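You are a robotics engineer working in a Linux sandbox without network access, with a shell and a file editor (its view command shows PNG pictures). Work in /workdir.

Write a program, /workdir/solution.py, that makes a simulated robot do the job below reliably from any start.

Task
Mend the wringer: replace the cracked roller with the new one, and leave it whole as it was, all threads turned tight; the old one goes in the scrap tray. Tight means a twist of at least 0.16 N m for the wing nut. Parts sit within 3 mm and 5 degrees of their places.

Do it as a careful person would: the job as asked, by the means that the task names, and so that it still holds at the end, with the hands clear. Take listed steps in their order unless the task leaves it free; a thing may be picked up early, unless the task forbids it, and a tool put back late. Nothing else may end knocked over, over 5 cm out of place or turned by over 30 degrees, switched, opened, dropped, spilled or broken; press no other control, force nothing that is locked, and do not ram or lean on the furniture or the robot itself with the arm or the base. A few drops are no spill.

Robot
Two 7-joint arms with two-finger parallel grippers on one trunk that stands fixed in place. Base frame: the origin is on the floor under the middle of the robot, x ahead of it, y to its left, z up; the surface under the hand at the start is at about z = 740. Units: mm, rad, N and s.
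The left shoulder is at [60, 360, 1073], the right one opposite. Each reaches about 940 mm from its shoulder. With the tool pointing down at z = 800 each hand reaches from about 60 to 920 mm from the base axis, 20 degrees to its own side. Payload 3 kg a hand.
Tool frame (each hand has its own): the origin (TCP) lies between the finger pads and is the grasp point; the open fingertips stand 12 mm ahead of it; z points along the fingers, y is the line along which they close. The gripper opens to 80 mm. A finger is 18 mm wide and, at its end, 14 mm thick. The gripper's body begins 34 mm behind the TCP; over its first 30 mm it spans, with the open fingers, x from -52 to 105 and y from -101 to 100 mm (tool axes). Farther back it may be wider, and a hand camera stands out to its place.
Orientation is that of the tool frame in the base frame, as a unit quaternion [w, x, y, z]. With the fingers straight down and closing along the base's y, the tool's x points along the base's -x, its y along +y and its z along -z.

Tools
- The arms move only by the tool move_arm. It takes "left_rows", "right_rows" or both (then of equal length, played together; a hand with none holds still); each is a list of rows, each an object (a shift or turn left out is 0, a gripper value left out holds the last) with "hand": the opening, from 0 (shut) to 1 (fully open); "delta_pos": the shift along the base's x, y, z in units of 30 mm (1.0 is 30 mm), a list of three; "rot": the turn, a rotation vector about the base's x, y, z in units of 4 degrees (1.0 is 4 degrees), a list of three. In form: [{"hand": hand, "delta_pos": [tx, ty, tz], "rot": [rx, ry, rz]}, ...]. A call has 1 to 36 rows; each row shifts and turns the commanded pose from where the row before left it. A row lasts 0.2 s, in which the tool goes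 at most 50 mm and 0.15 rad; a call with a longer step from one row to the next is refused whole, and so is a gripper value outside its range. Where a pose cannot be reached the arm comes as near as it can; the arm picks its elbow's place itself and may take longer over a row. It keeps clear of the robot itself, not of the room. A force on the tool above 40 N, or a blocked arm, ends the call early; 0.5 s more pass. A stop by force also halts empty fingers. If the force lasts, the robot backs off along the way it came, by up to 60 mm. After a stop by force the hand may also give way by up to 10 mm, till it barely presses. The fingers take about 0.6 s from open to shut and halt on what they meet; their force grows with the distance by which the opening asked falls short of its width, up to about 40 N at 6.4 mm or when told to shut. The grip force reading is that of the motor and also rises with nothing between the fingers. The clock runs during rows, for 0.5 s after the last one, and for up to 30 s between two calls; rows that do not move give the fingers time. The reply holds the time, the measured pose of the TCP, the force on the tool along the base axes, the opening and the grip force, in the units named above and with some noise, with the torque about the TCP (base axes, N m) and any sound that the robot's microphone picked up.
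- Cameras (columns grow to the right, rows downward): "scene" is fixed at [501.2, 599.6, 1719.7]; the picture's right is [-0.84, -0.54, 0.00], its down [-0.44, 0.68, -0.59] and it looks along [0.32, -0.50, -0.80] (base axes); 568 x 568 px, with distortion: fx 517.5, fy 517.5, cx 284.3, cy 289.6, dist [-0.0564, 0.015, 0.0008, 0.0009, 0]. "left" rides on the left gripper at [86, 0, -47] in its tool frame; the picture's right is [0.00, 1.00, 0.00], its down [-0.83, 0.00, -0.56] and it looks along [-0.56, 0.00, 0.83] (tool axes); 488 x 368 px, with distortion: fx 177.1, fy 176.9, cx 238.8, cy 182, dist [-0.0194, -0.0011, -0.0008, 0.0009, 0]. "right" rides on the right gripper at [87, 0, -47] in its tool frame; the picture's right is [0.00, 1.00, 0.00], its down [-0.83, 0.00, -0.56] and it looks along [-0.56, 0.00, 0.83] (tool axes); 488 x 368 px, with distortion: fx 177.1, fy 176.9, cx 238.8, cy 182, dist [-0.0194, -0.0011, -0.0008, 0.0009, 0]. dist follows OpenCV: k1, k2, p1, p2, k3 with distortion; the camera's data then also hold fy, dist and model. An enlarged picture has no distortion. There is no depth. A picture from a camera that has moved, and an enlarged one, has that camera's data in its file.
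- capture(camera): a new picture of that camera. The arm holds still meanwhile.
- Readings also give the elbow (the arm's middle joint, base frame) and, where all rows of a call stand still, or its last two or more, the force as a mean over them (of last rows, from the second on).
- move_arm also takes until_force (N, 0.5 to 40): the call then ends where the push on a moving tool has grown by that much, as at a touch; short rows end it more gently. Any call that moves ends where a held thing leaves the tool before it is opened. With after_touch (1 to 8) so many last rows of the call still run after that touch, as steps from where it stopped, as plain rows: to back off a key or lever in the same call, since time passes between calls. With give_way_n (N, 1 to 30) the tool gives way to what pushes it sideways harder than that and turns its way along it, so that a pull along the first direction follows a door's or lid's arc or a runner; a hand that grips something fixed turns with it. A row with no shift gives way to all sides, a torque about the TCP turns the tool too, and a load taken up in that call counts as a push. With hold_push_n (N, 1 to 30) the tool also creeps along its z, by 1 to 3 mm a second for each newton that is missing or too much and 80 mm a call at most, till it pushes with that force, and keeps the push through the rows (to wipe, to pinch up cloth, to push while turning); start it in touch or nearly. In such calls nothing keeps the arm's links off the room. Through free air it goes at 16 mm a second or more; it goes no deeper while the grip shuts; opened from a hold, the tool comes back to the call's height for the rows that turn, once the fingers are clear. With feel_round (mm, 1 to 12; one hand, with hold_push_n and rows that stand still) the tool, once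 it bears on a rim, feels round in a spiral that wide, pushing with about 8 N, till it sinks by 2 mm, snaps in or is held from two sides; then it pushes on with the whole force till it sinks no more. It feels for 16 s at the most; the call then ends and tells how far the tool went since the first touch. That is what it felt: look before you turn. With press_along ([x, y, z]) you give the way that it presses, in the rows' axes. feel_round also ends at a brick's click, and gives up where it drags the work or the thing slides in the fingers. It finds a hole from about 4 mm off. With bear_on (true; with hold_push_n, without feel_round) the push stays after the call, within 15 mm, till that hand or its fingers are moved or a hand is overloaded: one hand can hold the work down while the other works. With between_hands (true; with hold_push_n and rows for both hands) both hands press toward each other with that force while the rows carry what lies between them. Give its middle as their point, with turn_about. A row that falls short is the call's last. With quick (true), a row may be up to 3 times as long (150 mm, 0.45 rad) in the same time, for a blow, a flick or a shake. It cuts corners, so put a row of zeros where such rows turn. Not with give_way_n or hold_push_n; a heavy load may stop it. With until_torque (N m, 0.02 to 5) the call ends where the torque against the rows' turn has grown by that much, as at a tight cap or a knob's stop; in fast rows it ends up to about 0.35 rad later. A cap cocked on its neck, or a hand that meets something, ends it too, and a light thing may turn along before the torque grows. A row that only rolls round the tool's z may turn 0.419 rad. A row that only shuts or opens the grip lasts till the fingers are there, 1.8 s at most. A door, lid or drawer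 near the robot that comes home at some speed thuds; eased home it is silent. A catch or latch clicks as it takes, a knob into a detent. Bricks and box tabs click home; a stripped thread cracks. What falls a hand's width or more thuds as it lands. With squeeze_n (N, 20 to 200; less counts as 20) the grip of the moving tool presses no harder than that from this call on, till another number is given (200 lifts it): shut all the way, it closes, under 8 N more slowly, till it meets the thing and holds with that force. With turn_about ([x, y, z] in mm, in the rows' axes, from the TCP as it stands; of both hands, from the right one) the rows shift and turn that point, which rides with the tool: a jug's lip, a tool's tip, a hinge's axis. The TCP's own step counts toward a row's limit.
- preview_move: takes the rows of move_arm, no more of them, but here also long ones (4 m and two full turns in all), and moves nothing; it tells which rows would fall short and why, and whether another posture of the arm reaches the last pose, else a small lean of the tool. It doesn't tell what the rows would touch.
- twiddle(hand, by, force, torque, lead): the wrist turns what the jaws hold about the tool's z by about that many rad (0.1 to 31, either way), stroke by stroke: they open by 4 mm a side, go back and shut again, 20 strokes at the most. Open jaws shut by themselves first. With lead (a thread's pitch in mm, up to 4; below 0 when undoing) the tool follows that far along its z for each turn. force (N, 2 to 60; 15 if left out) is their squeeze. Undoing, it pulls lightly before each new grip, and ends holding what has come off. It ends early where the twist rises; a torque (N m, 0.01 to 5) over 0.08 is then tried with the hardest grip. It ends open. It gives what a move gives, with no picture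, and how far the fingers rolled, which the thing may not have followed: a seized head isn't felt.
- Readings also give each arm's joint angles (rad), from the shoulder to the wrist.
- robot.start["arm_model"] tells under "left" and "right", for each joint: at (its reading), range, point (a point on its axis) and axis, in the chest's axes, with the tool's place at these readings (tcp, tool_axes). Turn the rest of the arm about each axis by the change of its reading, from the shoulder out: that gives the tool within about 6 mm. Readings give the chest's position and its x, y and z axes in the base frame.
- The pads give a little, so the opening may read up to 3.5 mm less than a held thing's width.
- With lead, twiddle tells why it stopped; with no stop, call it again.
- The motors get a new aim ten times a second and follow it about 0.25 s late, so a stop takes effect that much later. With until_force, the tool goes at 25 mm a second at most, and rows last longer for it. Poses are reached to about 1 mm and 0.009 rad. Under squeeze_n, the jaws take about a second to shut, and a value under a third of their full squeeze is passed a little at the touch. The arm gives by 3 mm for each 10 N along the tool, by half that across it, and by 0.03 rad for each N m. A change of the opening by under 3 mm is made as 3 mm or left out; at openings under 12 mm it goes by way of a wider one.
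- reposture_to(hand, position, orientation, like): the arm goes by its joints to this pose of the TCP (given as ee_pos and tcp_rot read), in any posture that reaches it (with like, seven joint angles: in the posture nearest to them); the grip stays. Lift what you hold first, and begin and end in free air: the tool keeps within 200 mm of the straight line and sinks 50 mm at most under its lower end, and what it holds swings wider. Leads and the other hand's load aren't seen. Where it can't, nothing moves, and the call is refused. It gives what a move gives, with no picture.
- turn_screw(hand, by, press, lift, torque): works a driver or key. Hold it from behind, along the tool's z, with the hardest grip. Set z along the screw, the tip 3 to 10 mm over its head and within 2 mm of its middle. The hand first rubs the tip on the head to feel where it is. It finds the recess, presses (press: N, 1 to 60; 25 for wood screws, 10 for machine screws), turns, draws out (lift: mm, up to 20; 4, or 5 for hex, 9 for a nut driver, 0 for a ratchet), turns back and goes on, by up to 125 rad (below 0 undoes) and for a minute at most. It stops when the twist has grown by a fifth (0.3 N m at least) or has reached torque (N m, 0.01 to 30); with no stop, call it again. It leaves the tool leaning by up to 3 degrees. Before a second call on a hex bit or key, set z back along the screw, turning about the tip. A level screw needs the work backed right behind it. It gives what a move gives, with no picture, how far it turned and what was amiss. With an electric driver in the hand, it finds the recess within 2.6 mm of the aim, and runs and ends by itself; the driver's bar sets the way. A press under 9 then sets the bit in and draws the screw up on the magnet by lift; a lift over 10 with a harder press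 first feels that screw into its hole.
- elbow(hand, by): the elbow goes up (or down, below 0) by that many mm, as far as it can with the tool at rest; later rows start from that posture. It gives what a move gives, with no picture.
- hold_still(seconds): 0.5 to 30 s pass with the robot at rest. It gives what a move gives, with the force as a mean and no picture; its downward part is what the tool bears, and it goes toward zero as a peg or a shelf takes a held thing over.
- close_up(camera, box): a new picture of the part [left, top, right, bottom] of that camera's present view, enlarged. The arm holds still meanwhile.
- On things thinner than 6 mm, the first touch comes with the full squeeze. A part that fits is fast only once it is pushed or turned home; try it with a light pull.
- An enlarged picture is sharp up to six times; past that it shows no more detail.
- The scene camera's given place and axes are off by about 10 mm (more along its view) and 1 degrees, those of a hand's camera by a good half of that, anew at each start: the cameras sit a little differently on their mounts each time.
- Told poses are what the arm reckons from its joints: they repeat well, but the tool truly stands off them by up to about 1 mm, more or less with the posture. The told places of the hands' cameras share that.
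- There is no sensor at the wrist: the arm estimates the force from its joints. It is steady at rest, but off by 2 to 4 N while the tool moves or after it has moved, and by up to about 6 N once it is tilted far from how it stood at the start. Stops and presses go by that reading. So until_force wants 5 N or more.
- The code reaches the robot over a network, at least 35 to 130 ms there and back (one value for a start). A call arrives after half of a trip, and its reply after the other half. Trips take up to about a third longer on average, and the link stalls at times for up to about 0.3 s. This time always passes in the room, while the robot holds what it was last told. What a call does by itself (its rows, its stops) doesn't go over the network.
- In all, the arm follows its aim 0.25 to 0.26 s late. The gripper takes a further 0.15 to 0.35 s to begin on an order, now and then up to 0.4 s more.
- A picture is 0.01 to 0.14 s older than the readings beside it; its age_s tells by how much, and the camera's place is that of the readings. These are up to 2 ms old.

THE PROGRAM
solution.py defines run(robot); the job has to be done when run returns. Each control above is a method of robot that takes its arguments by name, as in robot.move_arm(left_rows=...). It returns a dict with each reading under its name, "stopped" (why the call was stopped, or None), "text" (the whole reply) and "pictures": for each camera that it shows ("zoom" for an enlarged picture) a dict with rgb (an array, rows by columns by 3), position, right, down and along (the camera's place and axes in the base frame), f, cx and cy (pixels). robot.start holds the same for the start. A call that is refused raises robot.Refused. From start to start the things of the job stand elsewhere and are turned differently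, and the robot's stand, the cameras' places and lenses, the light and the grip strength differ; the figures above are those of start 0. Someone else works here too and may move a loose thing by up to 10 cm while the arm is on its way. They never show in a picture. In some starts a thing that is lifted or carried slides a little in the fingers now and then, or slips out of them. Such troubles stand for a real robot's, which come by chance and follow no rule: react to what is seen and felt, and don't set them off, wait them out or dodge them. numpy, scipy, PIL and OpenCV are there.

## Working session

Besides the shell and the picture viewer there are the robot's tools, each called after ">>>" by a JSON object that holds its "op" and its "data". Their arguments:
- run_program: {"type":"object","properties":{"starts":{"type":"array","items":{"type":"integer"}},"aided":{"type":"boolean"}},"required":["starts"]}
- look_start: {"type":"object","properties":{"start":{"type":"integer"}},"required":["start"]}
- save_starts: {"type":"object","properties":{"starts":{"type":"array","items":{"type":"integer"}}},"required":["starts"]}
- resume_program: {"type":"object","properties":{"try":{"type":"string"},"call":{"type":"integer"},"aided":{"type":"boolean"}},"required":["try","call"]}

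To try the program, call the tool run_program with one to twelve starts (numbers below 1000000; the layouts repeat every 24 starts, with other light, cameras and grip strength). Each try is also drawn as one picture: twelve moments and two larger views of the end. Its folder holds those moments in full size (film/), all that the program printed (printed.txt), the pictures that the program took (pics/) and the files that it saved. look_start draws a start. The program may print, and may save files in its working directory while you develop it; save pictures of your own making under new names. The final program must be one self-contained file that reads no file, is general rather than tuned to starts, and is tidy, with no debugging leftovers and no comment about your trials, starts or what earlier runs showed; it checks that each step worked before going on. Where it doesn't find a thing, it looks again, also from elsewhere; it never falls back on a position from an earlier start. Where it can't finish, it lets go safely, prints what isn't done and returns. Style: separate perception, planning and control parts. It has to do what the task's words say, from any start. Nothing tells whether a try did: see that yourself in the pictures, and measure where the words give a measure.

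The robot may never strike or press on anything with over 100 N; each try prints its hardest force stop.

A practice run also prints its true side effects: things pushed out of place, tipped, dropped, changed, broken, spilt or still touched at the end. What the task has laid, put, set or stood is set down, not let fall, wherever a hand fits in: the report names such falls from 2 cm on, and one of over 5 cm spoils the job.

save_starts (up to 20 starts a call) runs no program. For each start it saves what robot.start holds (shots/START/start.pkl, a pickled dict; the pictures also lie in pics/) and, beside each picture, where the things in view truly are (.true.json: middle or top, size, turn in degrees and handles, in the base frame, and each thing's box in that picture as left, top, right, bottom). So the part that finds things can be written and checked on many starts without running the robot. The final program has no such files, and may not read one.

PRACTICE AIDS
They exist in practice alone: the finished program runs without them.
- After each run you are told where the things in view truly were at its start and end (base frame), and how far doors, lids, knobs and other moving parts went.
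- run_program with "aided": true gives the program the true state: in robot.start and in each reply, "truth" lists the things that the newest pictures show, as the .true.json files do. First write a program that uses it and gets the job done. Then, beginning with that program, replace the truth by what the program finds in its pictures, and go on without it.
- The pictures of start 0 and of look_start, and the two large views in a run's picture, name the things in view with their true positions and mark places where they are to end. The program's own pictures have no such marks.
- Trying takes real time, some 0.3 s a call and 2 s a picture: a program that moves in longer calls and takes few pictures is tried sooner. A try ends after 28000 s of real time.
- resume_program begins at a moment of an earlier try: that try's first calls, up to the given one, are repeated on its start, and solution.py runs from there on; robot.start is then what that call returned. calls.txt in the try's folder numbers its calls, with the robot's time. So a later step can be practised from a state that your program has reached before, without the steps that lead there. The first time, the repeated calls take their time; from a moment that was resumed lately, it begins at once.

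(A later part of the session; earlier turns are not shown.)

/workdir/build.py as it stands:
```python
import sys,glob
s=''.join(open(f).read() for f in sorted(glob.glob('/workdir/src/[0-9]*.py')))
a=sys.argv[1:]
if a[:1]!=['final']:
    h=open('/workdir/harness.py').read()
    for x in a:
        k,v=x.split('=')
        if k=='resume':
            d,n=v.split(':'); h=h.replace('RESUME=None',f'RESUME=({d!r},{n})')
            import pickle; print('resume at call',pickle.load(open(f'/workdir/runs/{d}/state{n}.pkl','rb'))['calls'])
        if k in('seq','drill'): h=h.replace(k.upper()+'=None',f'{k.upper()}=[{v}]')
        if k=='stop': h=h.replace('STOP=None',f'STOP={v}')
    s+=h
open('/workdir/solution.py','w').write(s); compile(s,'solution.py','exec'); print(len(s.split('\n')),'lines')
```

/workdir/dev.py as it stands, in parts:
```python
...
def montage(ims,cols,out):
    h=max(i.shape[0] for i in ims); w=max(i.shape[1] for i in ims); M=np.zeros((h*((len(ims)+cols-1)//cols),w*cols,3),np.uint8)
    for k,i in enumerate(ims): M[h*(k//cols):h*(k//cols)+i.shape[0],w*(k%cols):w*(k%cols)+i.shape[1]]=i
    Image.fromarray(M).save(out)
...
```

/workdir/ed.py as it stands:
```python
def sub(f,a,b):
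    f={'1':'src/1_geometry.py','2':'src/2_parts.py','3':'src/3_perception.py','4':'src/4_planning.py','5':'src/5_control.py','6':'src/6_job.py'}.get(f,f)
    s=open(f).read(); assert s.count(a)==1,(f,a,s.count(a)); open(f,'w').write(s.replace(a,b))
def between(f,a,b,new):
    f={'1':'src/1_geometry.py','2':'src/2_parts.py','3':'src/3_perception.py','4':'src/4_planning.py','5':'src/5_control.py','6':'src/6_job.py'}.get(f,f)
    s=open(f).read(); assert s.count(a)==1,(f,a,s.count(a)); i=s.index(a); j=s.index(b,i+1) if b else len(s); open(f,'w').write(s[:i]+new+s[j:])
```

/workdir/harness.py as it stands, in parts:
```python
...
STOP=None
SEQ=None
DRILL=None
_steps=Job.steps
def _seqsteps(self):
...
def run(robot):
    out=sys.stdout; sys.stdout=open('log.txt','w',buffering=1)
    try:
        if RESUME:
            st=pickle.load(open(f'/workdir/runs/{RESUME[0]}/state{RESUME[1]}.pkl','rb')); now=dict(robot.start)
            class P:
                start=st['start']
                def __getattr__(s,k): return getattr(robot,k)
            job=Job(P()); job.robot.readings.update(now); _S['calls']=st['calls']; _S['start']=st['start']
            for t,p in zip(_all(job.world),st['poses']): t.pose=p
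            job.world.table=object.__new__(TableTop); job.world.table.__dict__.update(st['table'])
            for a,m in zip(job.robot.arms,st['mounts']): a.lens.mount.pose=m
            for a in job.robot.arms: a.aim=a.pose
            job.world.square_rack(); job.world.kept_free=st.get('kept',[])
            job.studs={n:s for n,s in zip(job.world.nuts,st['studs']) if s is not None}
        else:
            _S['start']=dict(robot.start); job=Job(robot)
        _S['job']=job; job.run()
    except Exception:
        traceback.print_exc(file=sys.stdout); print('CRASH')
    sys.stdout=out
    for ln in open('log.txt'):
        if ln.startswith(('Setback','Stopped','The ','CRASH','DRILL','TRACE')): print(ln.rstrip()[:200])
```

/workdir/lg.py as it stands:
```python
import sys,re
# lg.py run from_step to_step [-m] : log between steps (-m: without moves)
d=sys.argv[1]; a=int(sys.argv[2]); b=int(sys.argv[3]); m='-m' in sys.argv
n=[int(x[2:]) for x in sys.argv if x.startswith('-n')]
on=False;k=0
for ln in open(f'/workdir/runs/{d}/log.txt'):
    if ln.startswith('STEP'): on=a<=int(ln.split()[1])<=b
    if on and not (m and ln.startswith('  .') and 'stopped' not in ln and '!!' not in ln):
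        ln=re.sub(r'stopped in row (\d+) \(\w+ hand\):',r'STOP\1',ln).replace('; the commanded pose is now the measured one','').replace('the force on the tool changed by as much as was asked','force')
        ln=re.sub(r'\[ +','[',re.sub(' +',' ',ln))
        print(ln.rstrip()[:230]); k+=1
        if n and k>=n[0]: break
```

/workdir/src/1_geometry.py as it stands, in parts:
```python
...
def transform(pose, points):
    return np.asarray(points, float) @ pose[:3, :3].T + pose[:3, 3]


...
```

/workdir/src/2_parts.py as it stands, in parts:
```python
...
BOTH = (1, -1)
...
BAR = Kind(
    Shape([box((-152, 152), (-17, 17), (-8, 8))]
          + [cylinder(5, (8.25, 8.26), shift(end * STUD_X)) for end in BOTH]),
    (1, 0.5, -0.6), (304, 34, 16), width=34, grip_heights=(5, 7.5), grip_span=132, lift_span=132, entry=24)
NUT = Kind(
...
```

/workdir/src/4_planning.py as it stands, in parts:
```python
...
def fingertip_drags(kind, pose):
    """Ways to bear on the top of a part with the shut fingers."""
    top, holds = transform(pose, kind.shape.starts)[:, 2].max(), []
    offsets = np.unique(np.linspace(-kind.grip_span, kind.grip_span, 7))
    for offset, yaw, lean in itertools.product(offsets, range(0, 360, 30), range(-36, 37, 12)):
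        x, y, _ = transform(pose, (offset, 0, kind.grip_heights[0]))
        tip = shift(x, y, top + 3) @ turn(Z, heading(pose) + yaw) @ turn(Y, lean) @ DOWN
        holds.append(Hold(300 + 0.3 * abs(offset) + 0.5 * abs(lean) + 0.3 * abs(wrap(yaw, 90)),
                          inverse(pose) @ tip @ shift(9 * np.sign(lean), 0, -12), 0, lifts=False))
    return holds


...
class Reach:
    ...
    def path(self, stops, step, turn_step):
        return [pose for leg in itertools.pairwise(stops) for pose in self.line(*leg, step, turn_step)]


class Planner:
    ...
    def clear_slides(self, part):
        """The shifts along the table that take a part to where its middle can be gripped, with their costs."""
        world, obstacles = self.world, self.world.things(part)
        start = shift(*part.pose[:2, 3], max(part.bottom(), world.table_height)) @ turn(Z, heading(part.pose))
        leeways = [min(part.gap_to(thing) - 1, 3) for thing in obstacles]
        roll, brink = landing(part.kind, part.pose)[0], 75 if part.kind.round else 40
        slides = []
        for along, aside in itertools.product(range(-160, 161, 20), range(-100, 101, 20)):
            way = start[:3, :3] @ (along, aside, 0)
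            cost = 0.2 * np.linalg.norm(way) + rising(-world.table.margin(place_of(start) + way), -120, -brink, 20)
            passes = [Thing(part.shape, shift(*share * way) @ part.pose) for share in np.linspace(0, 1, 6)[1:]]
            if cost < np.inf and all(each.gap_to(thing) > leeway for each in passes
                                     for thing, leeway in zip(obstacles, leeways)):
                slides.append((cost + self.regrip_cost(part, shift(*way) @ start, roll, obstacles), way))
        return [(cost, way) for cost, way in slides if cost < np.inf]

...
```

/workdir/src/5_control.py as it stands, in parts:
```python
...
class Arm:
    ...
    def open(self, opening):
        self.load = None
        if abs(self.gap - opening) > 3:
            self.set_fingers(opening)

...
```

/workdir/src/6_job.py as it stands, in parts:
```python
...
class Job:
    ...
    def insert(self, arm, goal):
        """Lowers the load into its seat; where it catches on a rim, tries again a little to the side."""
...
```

>>> {"op": "run_program", "data": {"starts": [177,178,179,180,181,182,183,184,185,186,187,188]}}

```text
start 177: the program ran to its end; ended at 1025 s after 556 calls; force stops 0; side effects: none; picture: runs/059_start177/film.png
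truly, at the start (base frame, mm): new roller middle [711.0, 282.0, 770.0], turned 21.0 degrees; bearing yoke middle [720.0, -50.0, 875.0], turned -90.0 degrees; pressure bar middle [720.0, -50.0, 906.0], turned -90.0 degrees; wing nut middle [720.0, 84.0, 926.0], turned -90.0 degrees; wing nut middle [720.0, -184.0, 926.0], turned -90.0 degrees; cracked roller middle [720.0, -50.0, 844.0], turned -90.0 degrees; scrap top [837.0, -385.0, 744.0], turned -1.0 degrees; wringer crank middle [720.0, -68.0, 797.0], turned to 0.0 degrees (shut 0.0, open 360.0)
truly, at the end (base frame, mm): new roller middle [721.0, -51.0, 844.0], turned 90.0 degrees; bearing yoke middle [720.0, -49.0, 875.0], turned -90.0 degrees; pressure bar middle [721.0, -50.0, 906.0], turned -90.0 degrees; wing nut middle [720.0, 84.0, 926.0], turned 43.0 degrees; wing nut middle [720.0, -184.0, 926.0], turned -21.0 degrees; cracked roller middle [838.0, -384.0, 766.0], turned -1.0 degrees; scrap top [838.0, -385.0, 744.0], turned -1.0 degrees; scrap tray middle [838.0, -385.0, 752.0], turned -1.0 degrees
truly, parts that move: wringer crank turns from 0 (shut) to 360 (open) degrees: 0 at the start, -0.1 to 0 on the way, -0.1 at the end
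The wringer is mended.

start 178: the program ran to its end; ended at 1011 s after 551 calls; force stops 0; side effects: none; picture: runs/059_start178/film.png
truly, at the start (base frame, mm): new roller middle [696.0, 404.0, 762.0], turned 78.0 degrees; bearing yoke middle [770.0, 50.0, 875.0], turned -90.0 degrees; pressure bar middle [770.0, 50.0, 906.0], turned -90.0 degrees; wing nut middle [770.0, 184.0, 926.0], turned -90.0 degrees; wing nut middle [770.0, -84.0, 926.0], turned -90.0 degrees; cracked roller middle [770.0, 50.0, 844.0], turned -90.0 degrees; scrap top [820.0, -282.0, 744.0], turned -25.0 degrees
truly, at the end (base frame, mm): new roller middle [769.0, 49.0, 844.0], turned 90.0 degrees; bearing yoke middle [770.0, 49.0, 875.0], turned -90.0 degrees; pressure bar middle [770.0, 50.0, 906.0], turned -90.0 degrees; wing nut middle [770.0, 184.0, 926.0], turned 41.0 degrees; wing nut middle [770.0, -84.0, 926.0], turned -15.0 degrees; cracked roller middle [820.0, -284.0, 766.0], turned -25.0 degrees; scrap top [820.0, -282.0, 744.0], turned -25.0 degrees; scrap tray middle [820.0, -282.0, 752.0], turned -25.0 degrees
truly, parts that move: wringer crank turns from 0 (shut) to 360 (open) degrees: 0 at the start, -0.5 to 0 on the way, -0.5 at the end
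The wringer is mended.

start 179: the program ran to its end; ended at 1106 s after 582 calls; force stops 0; side effects: none; picture: runs/059_start179/film.png
truly, at the start (base frame, mm): new roller middle [627.0, 331.0, 762.0], turned 107.0 degrees; bearing yoke middle [720.0, 0.0, 875.0], turned -90.0 degrees; pressure bar middle [720.0, 0.0, 906.0], turned -90.0 degrees; wing nut middle [720.0, 134.0, 926.0], turned -90.0 degrees; wing nut middle [720.0, -134.0, 926.0], turned -90.0 degrees; cracked roller middle [720.0, 0.0, 844.0], turned -90.0 degrees; scrap top [706.0, -369.0, 744.0], turned -2.0 degrees; wringer crank middle [720.0, -18.0, 797.0], turned to 0.0 degrees (shut 0.0, open 360.0)
truly, at the end (base frame, mm): new roller middle [720.0, 0.0, 844.0], turned 90.0 degrees; bearing yoke middle [720.0, -1.0, 875.0], turned -90.0 degrees; pressure bar middle [721.0, 0.0, 906.0], turned -90.0 degrees; wing nut middle [720.0, 134.0, 926.0], turned 33.0 degrees; wing nut middle [720.0, -134.0, 926.0], turned -116.0 degrees; cracked roller middle [706.0, -370.0, 766.0], turned 177.0 degrees; scrap top [706.0, -369.0, 744.0], turned -2.0 degrees; scrap tray middle [706.0, -369.0, 752.0], turned -2.0 degrees
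truly, parts that move: wringer crank turns from 0 (shut) to 360 (open) degrees: 0 at the start, 0 to 0.1 on the way, 0.1 at the end
Setback (fit the pressure bar): the fingers missed the pressure bar.
The wringer is mended.

start 180: the program ran to its end; ended at 445 s after 305 calls; force stops 0; side effects: none; picture: runs/059_start180/film.png
truly, at the start (base frame, mm): new roller middle [850.0, 290.0, 770.0], turned -81.0 degrees; bearing yoke middle [770.0, 50.0, 875.0], turned -90.0 degrees; pressure bar middle [770.0, 50.0, 906.0], turned -90.0 degrees; wing nut middle [770.0, 184.0, 926.0], turned -90.0 degrees; wing nut middle [770.0, -84.0, 926.0], turned -90.0 degrees; cracked roller middle [770.0, 50.0, 844.0], turned -90.0 degrees; scrap top [853.0, -316.0, 744.0], turned -5.0 degrees
truly, at the end (base frame, mm): new roller middle [850.0, 290.0, 770.0], turned -81.0 degrees; bearing yoke middle [770.0, 50.0, 875.0], turned -90.0 degrees; pressure bar middle [706.0, 50.0, 757.0], turned -91.0 degrees; wing nut middle [651.0, 235.0, 751.0], turned 120.0 degrees; wing nut middle [663.0, -163.0, 751.0], turned 0.0 degrees; cracked roller middle [769.0, 50.0, 844.0], turned -90.0 degrees; scrap top [853.0, -316.0, 744.0], turned -5.0 degrees
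truly, parts that move: wringer crank turns from 0 (shut) to 360 (open) degrees: 0 at the start, 0 to 0 on the way, -0 at the end
Setback (take off the pressure bar): stopped in row 9 (left hand): the held thing left the tool; the commanded pose is now the measured one.
Setback (backing off): the pressure bar slipped out of the fingers.
Stopped: the pressure bar is nowhere in sight. Not done: take off the pressure bar; take off the bearing yoke; put the cracked roller in the scrap tray; fit the new roller; fit the bearing yoke; fit t

start 181: the program ran to its end; ended at 1158 s after 629 calls; force stops 0; side effects: none; picture: runs/059_start181/film.png
truly, at the start (base frame, mm): new roller middle [639.0, 444.0, 767.0], turned 134.0 degrees; bearing yoke middle [720.0, 100.0, 875.0], turned -90.0 degrees; pressure bar middle [720.0, 100.0, 906.0], turned -90.0 degrees; wing nut middle [720.0, 234.0, 926.0], turned -90.0 degrees; wing nut middle [720.0, -34.0, 926.0], turned -90.0 degrees; cracked roller middle [720.0, 100.0, 844.0], turned -90.0 degrees; scrap top [736.0, -223.0, 744.0], turned -14.0 degrees; scrap tray middle [736.0, -223.0, 752.0], turned -14.0 degrees
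truly, at the end (base frame, mm): new roller middle [720.0, 99.0, 844.0], turned 90.0 degrees; bearing yoke middle [720.0, 99.0, 875.0], turned 90.0 degrees; pressure bar middle [721.0, 99.0, 906.0], turned -90.0 degrees; wing nut middle [720.0, 234.0, 926.0], turned 31.0 degrees; wing nut middle [720.0, -34.0, 926.0], turned -11.0 degrees; cracked roller middle [737.0, -225.0, 766.0], turned 164.0 degrees; scrap top [736.0, -223.0, 744.0], turned -14.0 degrees; scrap tray middle [736.0, -223.0, 752.0], turned -14.0 degrees
truly, parts that move: wringer crank turns from 0 (shut) to 360 (open) degrees: 0 at the start, -1.2 to 0 on the way, -1.2 at the end
Setback (screw on the left wing nut): the left wing nut slipped out of the fingers.
The wringer is mended.

start 182: the program ran to its end; ended at 1071 s after 582 calls; force stops 0; side effects: none; picture: runs/059_start182/film.png
truly, at the start (base frame, mm): new roller middle [638.0, 41.0, 762.0], turned 97.0 degrees; bearing yoke middle [720.0, -100.0, 875.0], turned -90.0 degrees; pressure bar middle [720.0, -100.0, 906.0], turned -90.0 degrees; wing nut middle [720.0, 34.0, 926.0], turned -90.0 degrees; wing nut middle [720.0, -234.0, 926.0], turned -90.0 degrees; cracked roller middle [720.0, -100.0, 844.0], turned -90.0 degrees; scrap top [688.0, -405.0, 744.0], turned -16.0 degrees
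truly, at the end (base frame, mm): new roller middle [720.0, -101.0, 844.0], turned 90.0 degrees; bearing yoke middle [720.0, -99.0, 875.0], turned -90.0 degrees; pressure bar middle [720.0, -100.0, 906.0], turned -90.0 degrees; wing nut middle [720.0, 34.0, 926.0], turned 26.0 degrees; wing nut middle [720.0, -234.0, 926.0], turned 157.0 degrees; cracked roller middle [690.0, -405.0, 766.0], turned 164.0 degrees; scrap top [688.0, -405.0, 744.0], turned -16.0 degrees; scrap tray middle [688.0, -405.0, 752.0], turned -16.0 degrees; wringer crank middle [720.0, -118.0, 797.0], turned to -0.4 degrees (shut 0.0, open 360.0)
truly, parts that move: wringer crank turns from 0 (shut) to 360 (open) degrees: 0 at the start, -0.4 to 0 on the way, -0.4 at the end
Setback (take off the pressure bar): stopped in row 16 (right hand): the held thing left the tool; the commanded pose is now the measured one.
Setback (backing off): the pressure bar slipped out of the fingers.
Setback (screw on the left wing nut): the thread of the left wing nut did not catch.
The wringer is mended.

start 183: the program ran to its end; ended at 1042 s after 543 calls; force stops 0; side effects: none; picture: runs/059_start183/film.png
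truly, at the start (base frame, mm): new roller middle [629.0, 483.0, 762.0], turned 73.0 degrees; bearing yoke middle [720.0, 50.0, 875.0], turned -90.0 degrees; pressure bar middle [720.0, 50.0, 906.0], turned -90.0 degrees; wing nut middle [720.0, 184.0, 926.0], turned -90.0 degrees; wing nut middle [720.0, -84.0, 926.0], turned -90.0 degrees; cracked roller middle [720.0, 50.0, 844.0], turned -90.0 degrees; scrap top [841.0, -309.0, 744.0], turned -17.0 degrees
truly, at the end (base frame, mm): new roller middle [720.0, 49.0, 844.0], turned 90.0 degrees; bearing yoke middle [720.0, 50.0, 875.0], turned -90.0 degrees; pressure bar middle [720.0, 50.0, 906.0], turned -90.0 degrees; wing nut middle [720.0, 184.0, 926.0], turned 72.0 degrees; wing nut middle [720.0, -84.0, 926.0], turned -17.0 degrees; cracked roller middle [838.0, -310.0, 766.0], turned -16.0 degrees; scrap top [841.0, -309.0, 744.0], turned -17.0 degrees
truly, parts that move: wringer crank turns from 0 (shut) to 360 (open) degrees: 0 at the start, 0 to 0.7 on the way, 0.6 at the end
The wringer is mended.

start 184: the program ran to its end; ended at 1033 s after 568 calls; force stops 0; side effects: none; picture: runs/059_start184/film.png
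truly, at the start (base frame, mm): new roller middle [725.0, 363.0, 769.0], turned 81.0 degrees; bearing yoke middle [720.0, -50.0, 875.0], turned -90.0 degrees; pressure bar middle [720.0, -50.0, 906.0], turned -90.0 degrees; wing nut middle [720.0, 84.0, 926.0], turned -90.0 degrees; wing nut middle [720.0, -184.0, 926.0], turned -90.0 degrees; cracked roller middle [720.0, -50.0, 844.0], turned -90.0 degrees; scrap top [771.0, -373.0, 744.0], turned 24.0 degrees
truly, at the end (base frame, mm): new roller middle [719.0, -49.0, 844.0], turned -90.0 degrees; bearing yoke middle [719.0, -50.0, 874.0], turned -90.0 degrees; pressure bar middle [720.0, -49.0, 905.0], turned -90.0 degrees; wing nut middle [720.0, 84.0, 926.0], turned 30.0 degrees; wing nut middle [720.0, -184.0, 926.0], turned -22.0 degrees; cracked roller middle [772.0, -372.0, 766.0], turned -154.0 degrees; scrap top [771.0, -373.0, 744.0], turned 24.0 degrees; scrap tray middle [771.0, -373.0, 752.0], turned 24.0 degrees
truly, parts that move: wringer crank turns from 0 (shut) to 360 (open) degrees: 0 at the start, -0.6 to 0 on the way, -0.6 at the end
Setback (fit the pressure bar): the pressure bar caught by one end and turned in the fingers.
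The wringer is mended.

start 185: the program ran to its end; ended at 1002 s after 554 calls; force stops 0; side effects: none; picture: runs/059_start185/film.png
truly, at the start (base frame, mm): new roller middle [670.0, 128.0, 762.0], turned -7.0 degrees; bearing yoke middle [720.0, -100.0, 875.0], turned -90.0 degrees; pressure bar middle [720.0, -100.0, 906.0], turned -90.0 degrees; wing nut middle [720.0, 34.0, 926.0], turned -90.0 degrees; wing nut middle [720.0, -234.0, 926.0], turned -90.0 degrees; cracked roller middle [720.0, -100.0, 844.0], turned -90.0 degrees; scrap top [712.0, -394.0, 744.0], turned 8.0 degrees; wringer crank middle [720.0, -118.0, 797.0], turned to 0.0 degrees (shut 0.0, open 360.0)
truly, at the end (base frame, mm): new roller middle [721.0, -99.0, 844.0], turned -90.0 degrees; bearing yoke middle [720.0, -99.0, 875.0], turned -90.0 degrees; pressure bar middle [720.0, -99.0, 906.0], turned -90.0 degrees; wing nut middle [720.0, 34.0, 926.0], turned 21.0 degrees; wing nut middle [720.0, -234.0, 926.0], turned 37.0 degrees; cracked roller middle [711.0, -393.0, 766.0], turned 9.0 degrees; scrap top [713.0, -394.0, 744.0], turned 8.0 degrees; scrap tray middle [713.0, -394.0, 752.0], turned 8.0 degrees; wringer crank middle [720.0, -118.0, 797.0], turned to -0.0 degrees (shut 0.0, open 360.0)
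truly, parts that move: wringer crank turns from 0 (shut) to 360 (open) degrees: 0 at the start, 0 to 0 on the way, -0 at the end
The wringer is mended.

start 186: the program ran to its end; ended at 1053 s after 560 calls; force stops 0; side effects: none; picture: runs/059_start186/film.png
truly, at the start (base frame, mm): new roller middle [574.0, 314.0, 762.0], turned 87.0 degrees; bearing yoke middle [720.0, -50.0, 875.0], turned -90.0 degrees; pressure bar middle [720.0, -50.0, 906.0], turned -90.0 degrees; wing nut middle [720.0, 84.0, 926.0], turned -90.0 degrees; wing nut middle [720.0, -184.0, 926.0], turned -90.0 degrees; cracked roller middle [720.0, -50.0, 844.0], turned -90.0 degrees; scrap top [795.0, -366.0, 744.0], turned -5.0 degrees
truly, at the end (base frame, mm): new roller middle [720.0, -50.0, 844.0], turned 90.0 degrees; bearing yoke middle [720.0, -49.0, 875.0], turned -90.0 degrees; pressure bar middle [721.0, -50.0, 906.0], turned -90.0 degrees; wing nut middle [720.0, 84.0, 926.0], turned -6.0 degrees; wing nut middle [720.0, -184.0, 926.0], turned 46.0 degrees; cracked roller middle [797.0, -365.0, 766.0], turned 175.0 degrees; scrap top [795.0, -366.0, 744.0], turned -5.0 degrees; scrap tray middle [795.0, -366.0, 752.0], turned -5.0 degrees
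truly, parts that move: wringer crank turns from 0 (shut) to 360 (open) degrees: 0 at the start, 0 to 0.3 on the way, 0.3 at the end
Setback (screw on the left wing nut): the thread of the left wing nut did not catch.
The wringer is mended.

start 187: the program ran to its end; ended at 1035 s after 548 calls; force stops 0; side effects: none; picture: runs/059_start187/film.png
truly, at the start (base frame, mm): new roller middle [705.0, 256.0, 768.0], turned 165.0 degrees; bearing yoke middle [770.0, -50.0, 875.0], turned -90.0 degrees; pressure bar middle [770.0, -50.0, 906.0], turned -90.0 degrees; wing nut middle [770.0, 84.0, 926.0], turned -90.0 degrees; wing nut middle [770.0, -184.0, 926.0], turned -90.0 degrees; cracked roller middle [770.0, -50.0, 844.0], turned -90.0 degrees; scrap top [773.0, -372.0, 744.0], turned -11.0 degrees
truly, at the end (base frame, mm): new roller middle [771.0, -50.0, 844.0], turned 90.0 degrees; bearing yoke middle [770.0, -49.0, 874.0], turned -90.0 degrees; pressure bar middle [770.0, -49.0, 905.0], turned -90.0 degrees; wing nut middle [770.0, 84.0, 926.0], turned 32.0 degrees; wing nut middle [770.0, -184.0, 926.0], turned 84.0 degrees; cracked roller middle [775.0, -367.0, 766.0], turned -11.0 degrees; scrap top [773.0, -372.0, 744.0], turned -11.0 degrees; scrap tray middle [773.0, -372.0, 752.0], turned -11.0 degrees
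truly, parts that move: wringer crank turns from 0 (shut) to 360 (open) degrees: 0 at the start, 0 to 0.1 on the way, 0.1 at the end
The wringer is mended.

start 188: the program ran to its end; ended at 1070 s after 567 calls; force stops 0; side effects: none; picture: runs/059_start188/film.png
truly, at the start (base frame, mm): new roller middle [636.0, 220.0, 767.0], turned -30.0 degrees; bearing yoke middle [720.0, -100.0, 875.0], turned -90.0 degrees; pressure bar middle [720.0, -100.0, 906.0], turned -90.0 degrees; wing nut middle [720.0, 34.0, 926.0], turned -90.0 degrees; wing nut middle [720.0, -234.0, 926.0], turned -90.0 degrees; cracked roller middle [720.0, -100.0, 844.0], turned -90.0 degrees; scrap top [694.0, -395.0, 744.0], turned -16.0 degrees; wringer crank middle [720.0, -118.0, 797.0], turned to 0.0 degrees (shut 0.0, open 360.0)
truly, at the end (base frame, mm): new roller middle [720.0, -99.0, 844.0], turned -90.0 degrees; bearing yoke middle [720.0, -99.0, 874.0], turned -90.0 degrees; pressure bar middle [720.0, -99.0, 905.0], turned -90.0 degrees; wing nut middle [720.0, 34.0, 926.0], turned 49.0 degrees; wing nut middle [720.0, -234.0, 926.0], turned 157.0 degrees; cracked roller middle [693.0, -394.0, 766.0], turned 164.0 degrees; scrap top [694.0, -395.0, 744.0], turned -16.0 degrees; scrap tray middle [694.0, -395.0, 752.0], turned -16.0 degrees; wringer crank middle [720.0, -118.0, 797.0], turned to -0.1 degrees (shut 0.0, open 360.0)
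truly, parts that move: wringer crank turns from 0 (shut) to 360 (open) degrees: 0 at the start, -0.1 to 0 on the way, -0.1 at the end
The wringer is mended.
```

```bash
cd /workdir && python3 lg.py 059_start180 3 3 | cut -c1-175 | head -50; ls runs/059_start180 | head -5; ls runs/059_start180/film
```

```text
STEP 3 take off the pressure bar call 203 t=338.9
 .204 t345 r n12 [559.7 -399.3 1089.6] y0.2 F[1.1 -0.7 -0.2] Tz0.00 g28.1 j7=-0.07
 .205 t346 l n1 [560.1 399.9 1090.2] y0.1 F[-1. -1. 0.2] Tz0.19 g56.3 j7=-0.08
 .206 t350 l n16 [769.3 50. 980.8] y-90.1 F[1.7 0.9 0.7] Tz0.17 g56.3 j7=-0.99
 fit35 confirm bar q=0.98 [769.5 50.5 906.2|89.9 p0.1 r-0.1] from [769.8 50.3 906.1|89.9 p0.0 r-0.1] n1 0.1s
 .208 t351 l n4 [769.4 50. 943.2] y-90.1 F[2.1 0.7 -0.7] Tz0.24 g56.3 j7=-0.98
 .209 t354 l n13 [769.8 50.1 910.8] y-90.1 F[-1.4 0.5 -0.9] Tz0.01 g56.3 j7=-0.98
 .210 t356 l n1 [769.3 50.5 911. ] y-90.2 F[-0.2 1.2 -0.2] Tz-0.05 g33.6 j7=-0.98
 .211 t360 l n16 [770. 50.2 952.8] y-90.2 F[1.1 0.2 -0.6] Tz0.18 g33.6 j7=-0.98
 fit36 inspect_grip bar q=0.99 [769.6 50.1 948.0|89.8 p0.1 r-0.1] from [768.8 50.1 947.9|90.0 p0.1 r-0.1] n5 0.4s
 .213 t365 l n36 [658.6 50.4 882.7] y-90.0 F[0.3 -0.5 0.3] Tz0.04 g2.6 j7=-0.81 STOP9 the held thing left the tool !!heard: thud
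Setback (take off the pressure bar): STOP9 the held thing left the tool.
 .214 t367 l n4 [658.3 50.2 912.7] y-90.1 F[-0.6 -1.3 -0.8] Tz-0.23 g0.0 j7=-0.83
Setback (backing off): the pressure bar slipped out of the fingers.
 .215 t368 l n1 [658.3 50.1 912.6] y-90.1 F[-0.5 -1.2 -0.7] Tz-0.23 g53.9 j7=-0.83
 .216 t370 l n4 [658.2 50.6 957.7] y-90.1 F[-0.9 0.7 -1.8] Tz0.09 g53.9 j7=-0.85
 .217 t371 r n1 [560.1 -399.6 1089.8] y0.2 F[2.2 -1.8 0.4] Tz-0.03 g54.2 j7=-0.07
 .219 t375 l n16 [584.3 43.7 978.5] y-0.1 F[0.7 -1.9 -1.2] Tz0.01 g53.9 j7=0.61
 fit37 sightings bar q=0.46 [708.9 -91.7 747.5|89.2 p-0.0 r-2.0] from [714.3 -85.8 748.1|96.0 p0.0 r0.0] n1 0.1s
 fit38 sightings bar q=0.04 [651.8 -340.4 747.9|126.9 p-0.6 r-0.0] from [654.3 -341.8 748.1|128.0 p0.0 r0.0] n1 0.1s
 fit39 sightings bar q=0.52 [710.7 45.9 746.8|89.4 p0.6 r-1.9] from [718.3 30.2 748.1|96.0 p0.0 r0.0] n1 0.1s
 fit40 sightings bar q=0.14 [627.8 -256.2 747.8|127.1 p1.4 r0.2] from [622.3 -261.8 748.1|120.0 p0.0 r0.0] n1 0.1s
 fit41 sightings bar q=0.64 [767.1 50.3 905.5|90.2 p0.1 r-0.2] from [769.8 50.3 906.1|89.9 p0.0 r-0.1] n1 0.0s
 fit42 sightings bar q=1.00 [772.8 50.4 918.6|83.2 p-3.5 r-0.5] from [769.8 50.3 918.1|89.9 p-5.5 r-0.1] n1 0.0s
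 fit43 sightings bar q=0.67 [758.5 50.2 915.2|98.1 p4.6 r-1.1] from [769.8 50.3 918.1|89.9 p5.6 r-0.1] n1 0.0s
 fit44 sightings bar q=0.97 [755.2 50.4 927.6|90.0 p-0.1 r-0.2] from [769.8 50.3 930.1|89.9 p0.0 r-0.1] n1 0.0s
 .227 t380 l n13 [736.4 133.1 1133.8] y-70.0 F[0. -0.4 0.1] Tz-0.14 g53.9 j7=-0.75
 fit45 <genexpr> bar q=0.50 [772.1 53.1 908.1|90.0 p-0.1 r-14.4] from [772.8 50.4 918.6|83.2 p-3.5 r-0.5] n1 0.1s
 .230 t382 l n8 [639.1 121.8 978.2] y-80.0 F[-1.5 -1.9 -0.4] Tz-0.04 g53.9 j7=-0.75
 fit46 sightings bar q=0.41 [709.9 -86.5 745.5|88.8 p-1.4 r0.1] from [718.3 -85.8 748.1|100.0 p0.0 r0.0] n1 0.1s
 fit47 sightings bar q=0.13 [564.9 -195.6 748.2|159.6 p0.1 r0.0] from [566.3 -193.8 748.1|160.0 p0.0 r0.0] n1 0.1s
 fit48 sightings bar q=0.06 [650.0 -343.9 747.9|128.3 p0.1 r0.0] from [650.3 -345.8 748.1|128.0 p0.0 r0.0] n1 0.1s
 fit49 sightings bar q=0.18 [617.5 -128.2 750.2|133.1 p1.7 r0.1] from [618.3 -121.8 748.1|128.0 p0.0 r0.0] n1 0.1s
 fit50 sightings bar q=0.46 [765.3 35.1 903.7|89.0 p-2.4 r-1.1] from [769.8 50.3 906.1|89.9 p0.0 r-0.1] n1 0.1s
 fit51 sightings bar q=0.43 [756.2 36.3 915.1|82.8 p-10.0 r-2.5] from [769.8 50.3 918.1|89.9 p-5.5 r-0.1] n1 0.1s
 fit52 sightings bar q=0.50 [763.8 38.9 920.7|99.4 p8.8 r-0.3] from [769.8 50.3 918.1|89.9 p5.6 r-0.1] n1 0.1s
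 fit53 sightings bar q=0.55 [753.4 33.8 930.1|93.2 p3.2 r0.4] from [769.8 50.3 930.1|89.9 p0.0 r-0.1] n1 0.1s
 .238 t388 l n14 [655.8 374.2 977.9] y-0.0 F[-0.5 -1. 0. ] Tz0.09 g53.9 j7=0.06
 fit54 sightings bar q=0.23 [866.0 444.4 747.3|13.1 p0.0 r0.6] from [878.0 428.5 748.1|20.0 p0.0 r0.0] n1 0.1s
 fit55 sightings bar q=0.21 [777.6 284.5 748.0|104.2 p0.1 r0.0] from [778.0 284.5 748.1|104.0 p0.0 r0.0] n1 0.1s
 fit56 sightings bar q=0.52 [705.2 67.5 750.0|89.4 p0.3 r0.3] from [710.0 56.5 748.1|84.0 p0.0 r0.0] n1 0.1s
 fit57 sightings bar q=0.07 [753.3 384.2 748.0|100.5 p-0.1 r-0.0] from [754.0 384.5 748.1|100.0 p0.0 r0.0] n1 0.1s
 fit58 sightings bar q=0.48 [773.5 46.1 906.9|89.4 p-0.5 r0.2] from [769.8 50.3 906.1|89.9 p0.0 r-0.1] n1 0.1s
 fit59 sightings bar q=0.46 [757.4 39.2 918.3|83.7 p-4.5 r-0.1] from [769.8 50.3 918.1|89.9 p-5.5 r-0.1] n1 0.1s
 fit60 sightings bar q=0.35 [777.5 55.0 920.2|95.6 p3.8 r-0.3] from [769.8 50.3 918.1|89.9 p5.6 r-0.1] n1 0.1s
 fit61 sightings bar q=0.33 [764.3 48.7 929.4|89.3 p-0.5 r0.3] from [769.8 50.3 930.1|89.9 p0.0 r-0.1] n1 0.1s
 .245 t392 l n7 [559.9 400. 1089.9] y-0.1 F[-0.3 -0.1 0.3] Tz0.03 g53.9 j7=-0.08
 .247 t395 r n14 [718.2 -339.8 972. ] y80.1 F[-0.5 -0.6 -0.7] Tz0.06 g54.2 j7=-1.24
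 fit62 sightings bar q=0.31 [712.3 -99.1 744.5|89.2 p-0.1 r-0.2] from [710.0 -99.5 748.1|96.0 p0.0 r0.0] n1 0.1s
 fit63 sightings bar q=0.00 [769.8 50.3 906.1|89.9 p0.0 r-0.1] from [769.8 50.3 906.1|89.9 p0.0 r-0.1] n1 0.0s
calls.txt
film
film.png
fit100.jpg
fit100.pkl
00_0s.png
01_24s.png
02_51s.png
03_82s.png
04_108s.png
05_136s.png
06_160s.png
07_204s.png
08_256s.png
09_317s.png
10_375s.png
11_445s.png
```

View /workdir/runs/059_start180/film.png

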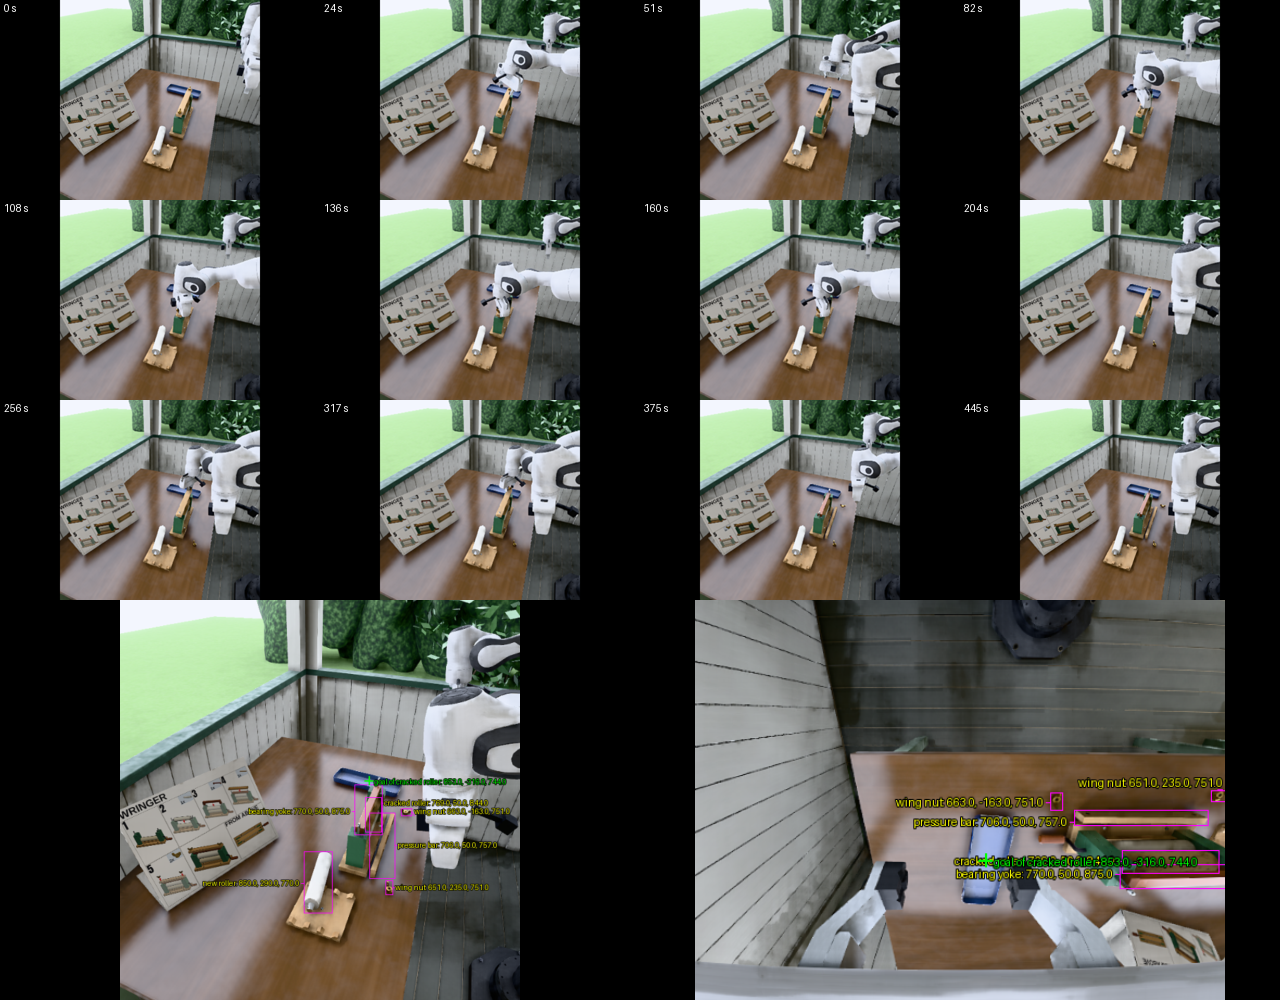

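```bash
cd /workdir && ls runs/059_start180/pics | grep png | sed -n '60,140p' | tr '\n' ' '; python3 - <<'EOF'
import sys; sys.path.insert(0,'/workdir')
exec(open('/workdir/dev.py').read())
ims=[np.array(Image.open(f'/workdir/runs/059_start180/fit{n}.jpg')) for n in (39,42,44,56,35,36)]
montage(ims,3,'/tmp/m.png')
EOF
```

```text
298_zoom.png 301_left.png 302_zoom.png 303_zoom.png 304_zoom.png 305_zoom.png 306_zoom.png 309_left.png 310_zoom.png 312_zoom.png 313_zoom.png 314_zoom.png 315_zoom.png 318_zoom.png 321_left.png 322_zoom.png 323_zoom.png 324_zoom.png 325_zoom.png 329_right.png 330_zoom.png 331_zoom.png 332_zoom.png 333_zoom.png 338_left.png 339_zoom.png 340_zoom.png 341_zoom.png 342_zoom.png 343_zoom.png 
```

View /tmp/m.png

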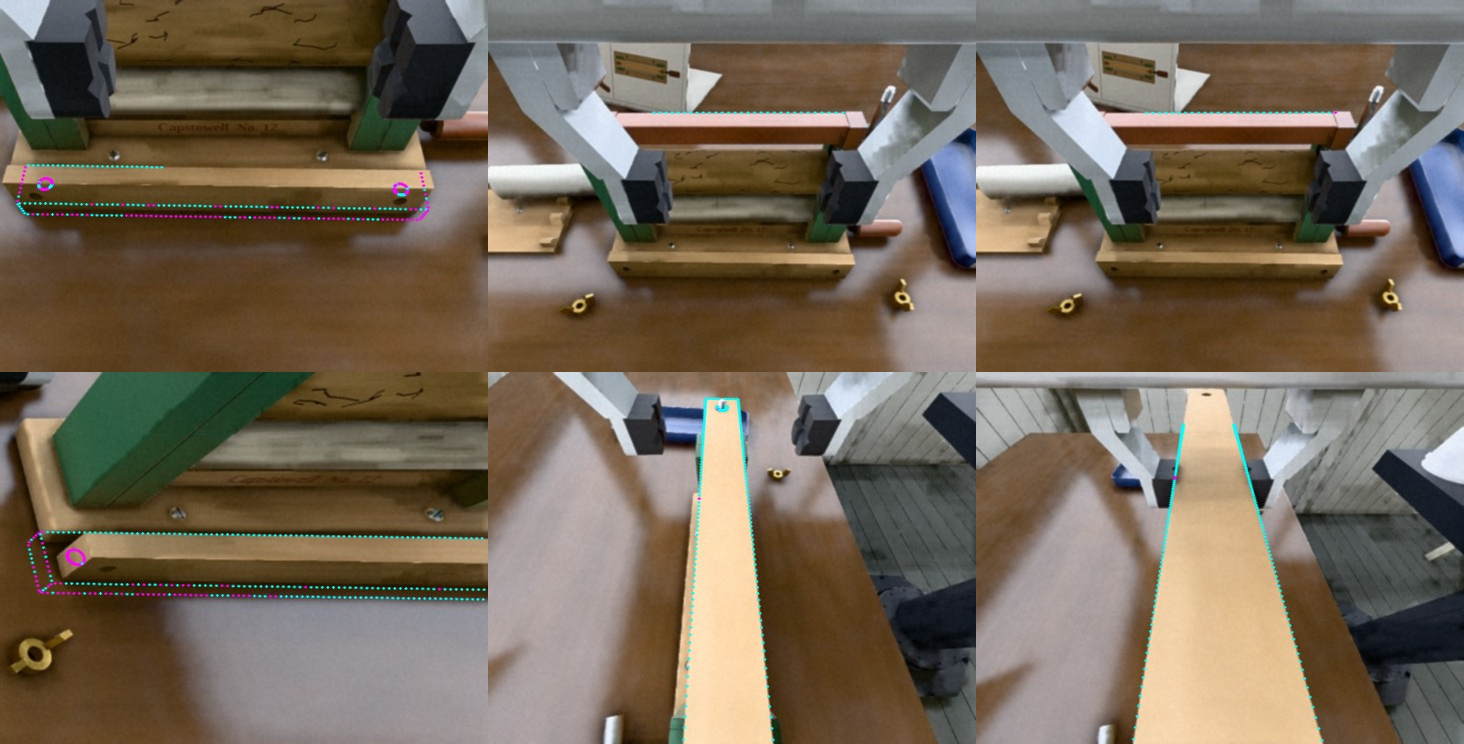

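```bash
cd /workdir && cat > /tmp/e1.py <<'EOF'
import sys; sys.path.insert(0,'/workdir')
from ed import *
sub('2','''    (1, 0.5, -0.6), (304, 34, 16), width=34, grip_heights=(5, 7.5), grip_span=132, lift_span=132, entry=24)''',
'''    (1, 0.5, -0.6), (304, 34, 16), rests=(0, 90), width=34, grip_heights=(5, 7.5), grip_span=132, lift_span=132,
    entry=24)''')
sub('4','''        x, y, _ = transform(pose, (offset, 0, kind.grip_heights[0]))
        tip =''','''        x, y, _ = transform(pose, (offset, 0, 0 if kind is BAR else kind.grip_heights[0]))
        tip =''')
sub('4','''        """The shifts along the table that take a part to where its middle can be gripped, with their costs."""
''','''        """The shifts along the table that take a part to where its middle can be gripped, with their costs.

        A bar that stands on edge is dragged straight across, which tips it flat.
        """
''')
sub('4','''        slides = []
        for along, aside in itertools.product(range(-160, 161, 20), range(-100, 101, 20)):
''','''        shifts, slides = itertools.product(range(-160, 161, 20), range(-100, 101, 20)), []
        if part.kind is BAR and roll:
            roll, shifts = 0, [(0, side * aside) for side in BOTH for aside in (40, 60, 80, 100)]
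        for along, aside in shifts:
''')
sub('harness.py',"""            job.studs={n:s""","""            for k in LOST: job.world.parts[k].lost=True
            job.studs={n:s""")
sub('harness.py',"SEQ=None\n","SEQ=None\nLOST=[]\n")
sub('build.py',"        if k=='stop'","        if k=='lost': h=h.replace('LOST=[]',f'LOST=[{v}]')\n        if k=='stop'")
EOF
python3 /tmp/e1.py; python3 build.py resume=059_start180:3 lost=2 stop=9; grep -n "^21[5-9]\|^ *21[5-9]" runs/059_start180/calls.txt | cut -c1-100
```

```text
resume at call 203
2336 lines
215:215 368.1 s move_arm
216:216 369.5 s move_arm
217:217 370.7 s move_arm
218:218 370.8 s preview_move
219:219 374.6 s move_arm
```

>>> {"op": "resume_program", "data": {"try": "059_start180", "call": 217}}

```text
start 180: the program ran to its end; ended at 769 s after 233 calls; force stops 2, the hardest at 40 N; side effects: none; picture: runs/060_start180/film.png
truly, at the start (base frame, mm): new roller middle [850.0, 290.0, 770.0], turned -81.0 degrees; bearing yoke middle [770.0, 50.0, 875.0], turned -90.0 degrees; pressure bar middle [770.0, 50.0, 906.0], turned -90.0 degrees; wing nut middle [770.0, 184.0, 926.0], turned -90.0 degrees; wing nut middle [770.0, -84.0, 926.0], turned -90.0 degrees; cracked roller middle [770.0, 50.0, 844.0], turned -90.0 degrees; scrap top [853.0, -316.0, 744.0], turned -5.0 degrees
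truly, at the end (base frame, mm): new roller middle [770.0, 51.0, 844.0], turned -90.0 degrees; bearing yoke middle [770.0, 50.0, 874.0], turned -90.0 degrees; pressure bar middle [770.0, 50.0, 905.0], turned -90.0 degrees; wing nut middle [651.0, 235.0, 751.0], turned 120.0 degrees; wing nut middle [663.0, -163.0, 751.0], turned 0.0 degrees; cracked roller middle [853.0, -316.0, 766.0], turned -5.0 degrees; scrap top [853.0, -316.0, 744.0], turned -5.0 degrees; wringer crank middle [770.0, 32.0, 797.0], turned to 0.0 degrees (shut 0.0, open 360.0); scrap tray middle [853.0, -316.0, 752.0], turned -5.0 degrees
truly, parts that move: wringer crank turns from 0 (shut) to 360 (open) degrees: 0 at the start, 0 to 0 on the way, 0 at the end
TRACE slide_clear ['left', 'pressure bar', 0]
TRACE slide_clear ['left', 'pressure bar', 0]
TRACE slide_clear ['left', 'pressure bar', 0]
Setback (fit the pressure bar): stopped in row 12 (left hand): the force on the tool passed its limit at 40 N (the readings are from after the stop); the commanded pose is now the measured one.
TRACE slide_clear ['left', 'pressure bar', 0]
TRACE slide_clear ['right', 'pressure bar', 0]
The wringer is mended.
```

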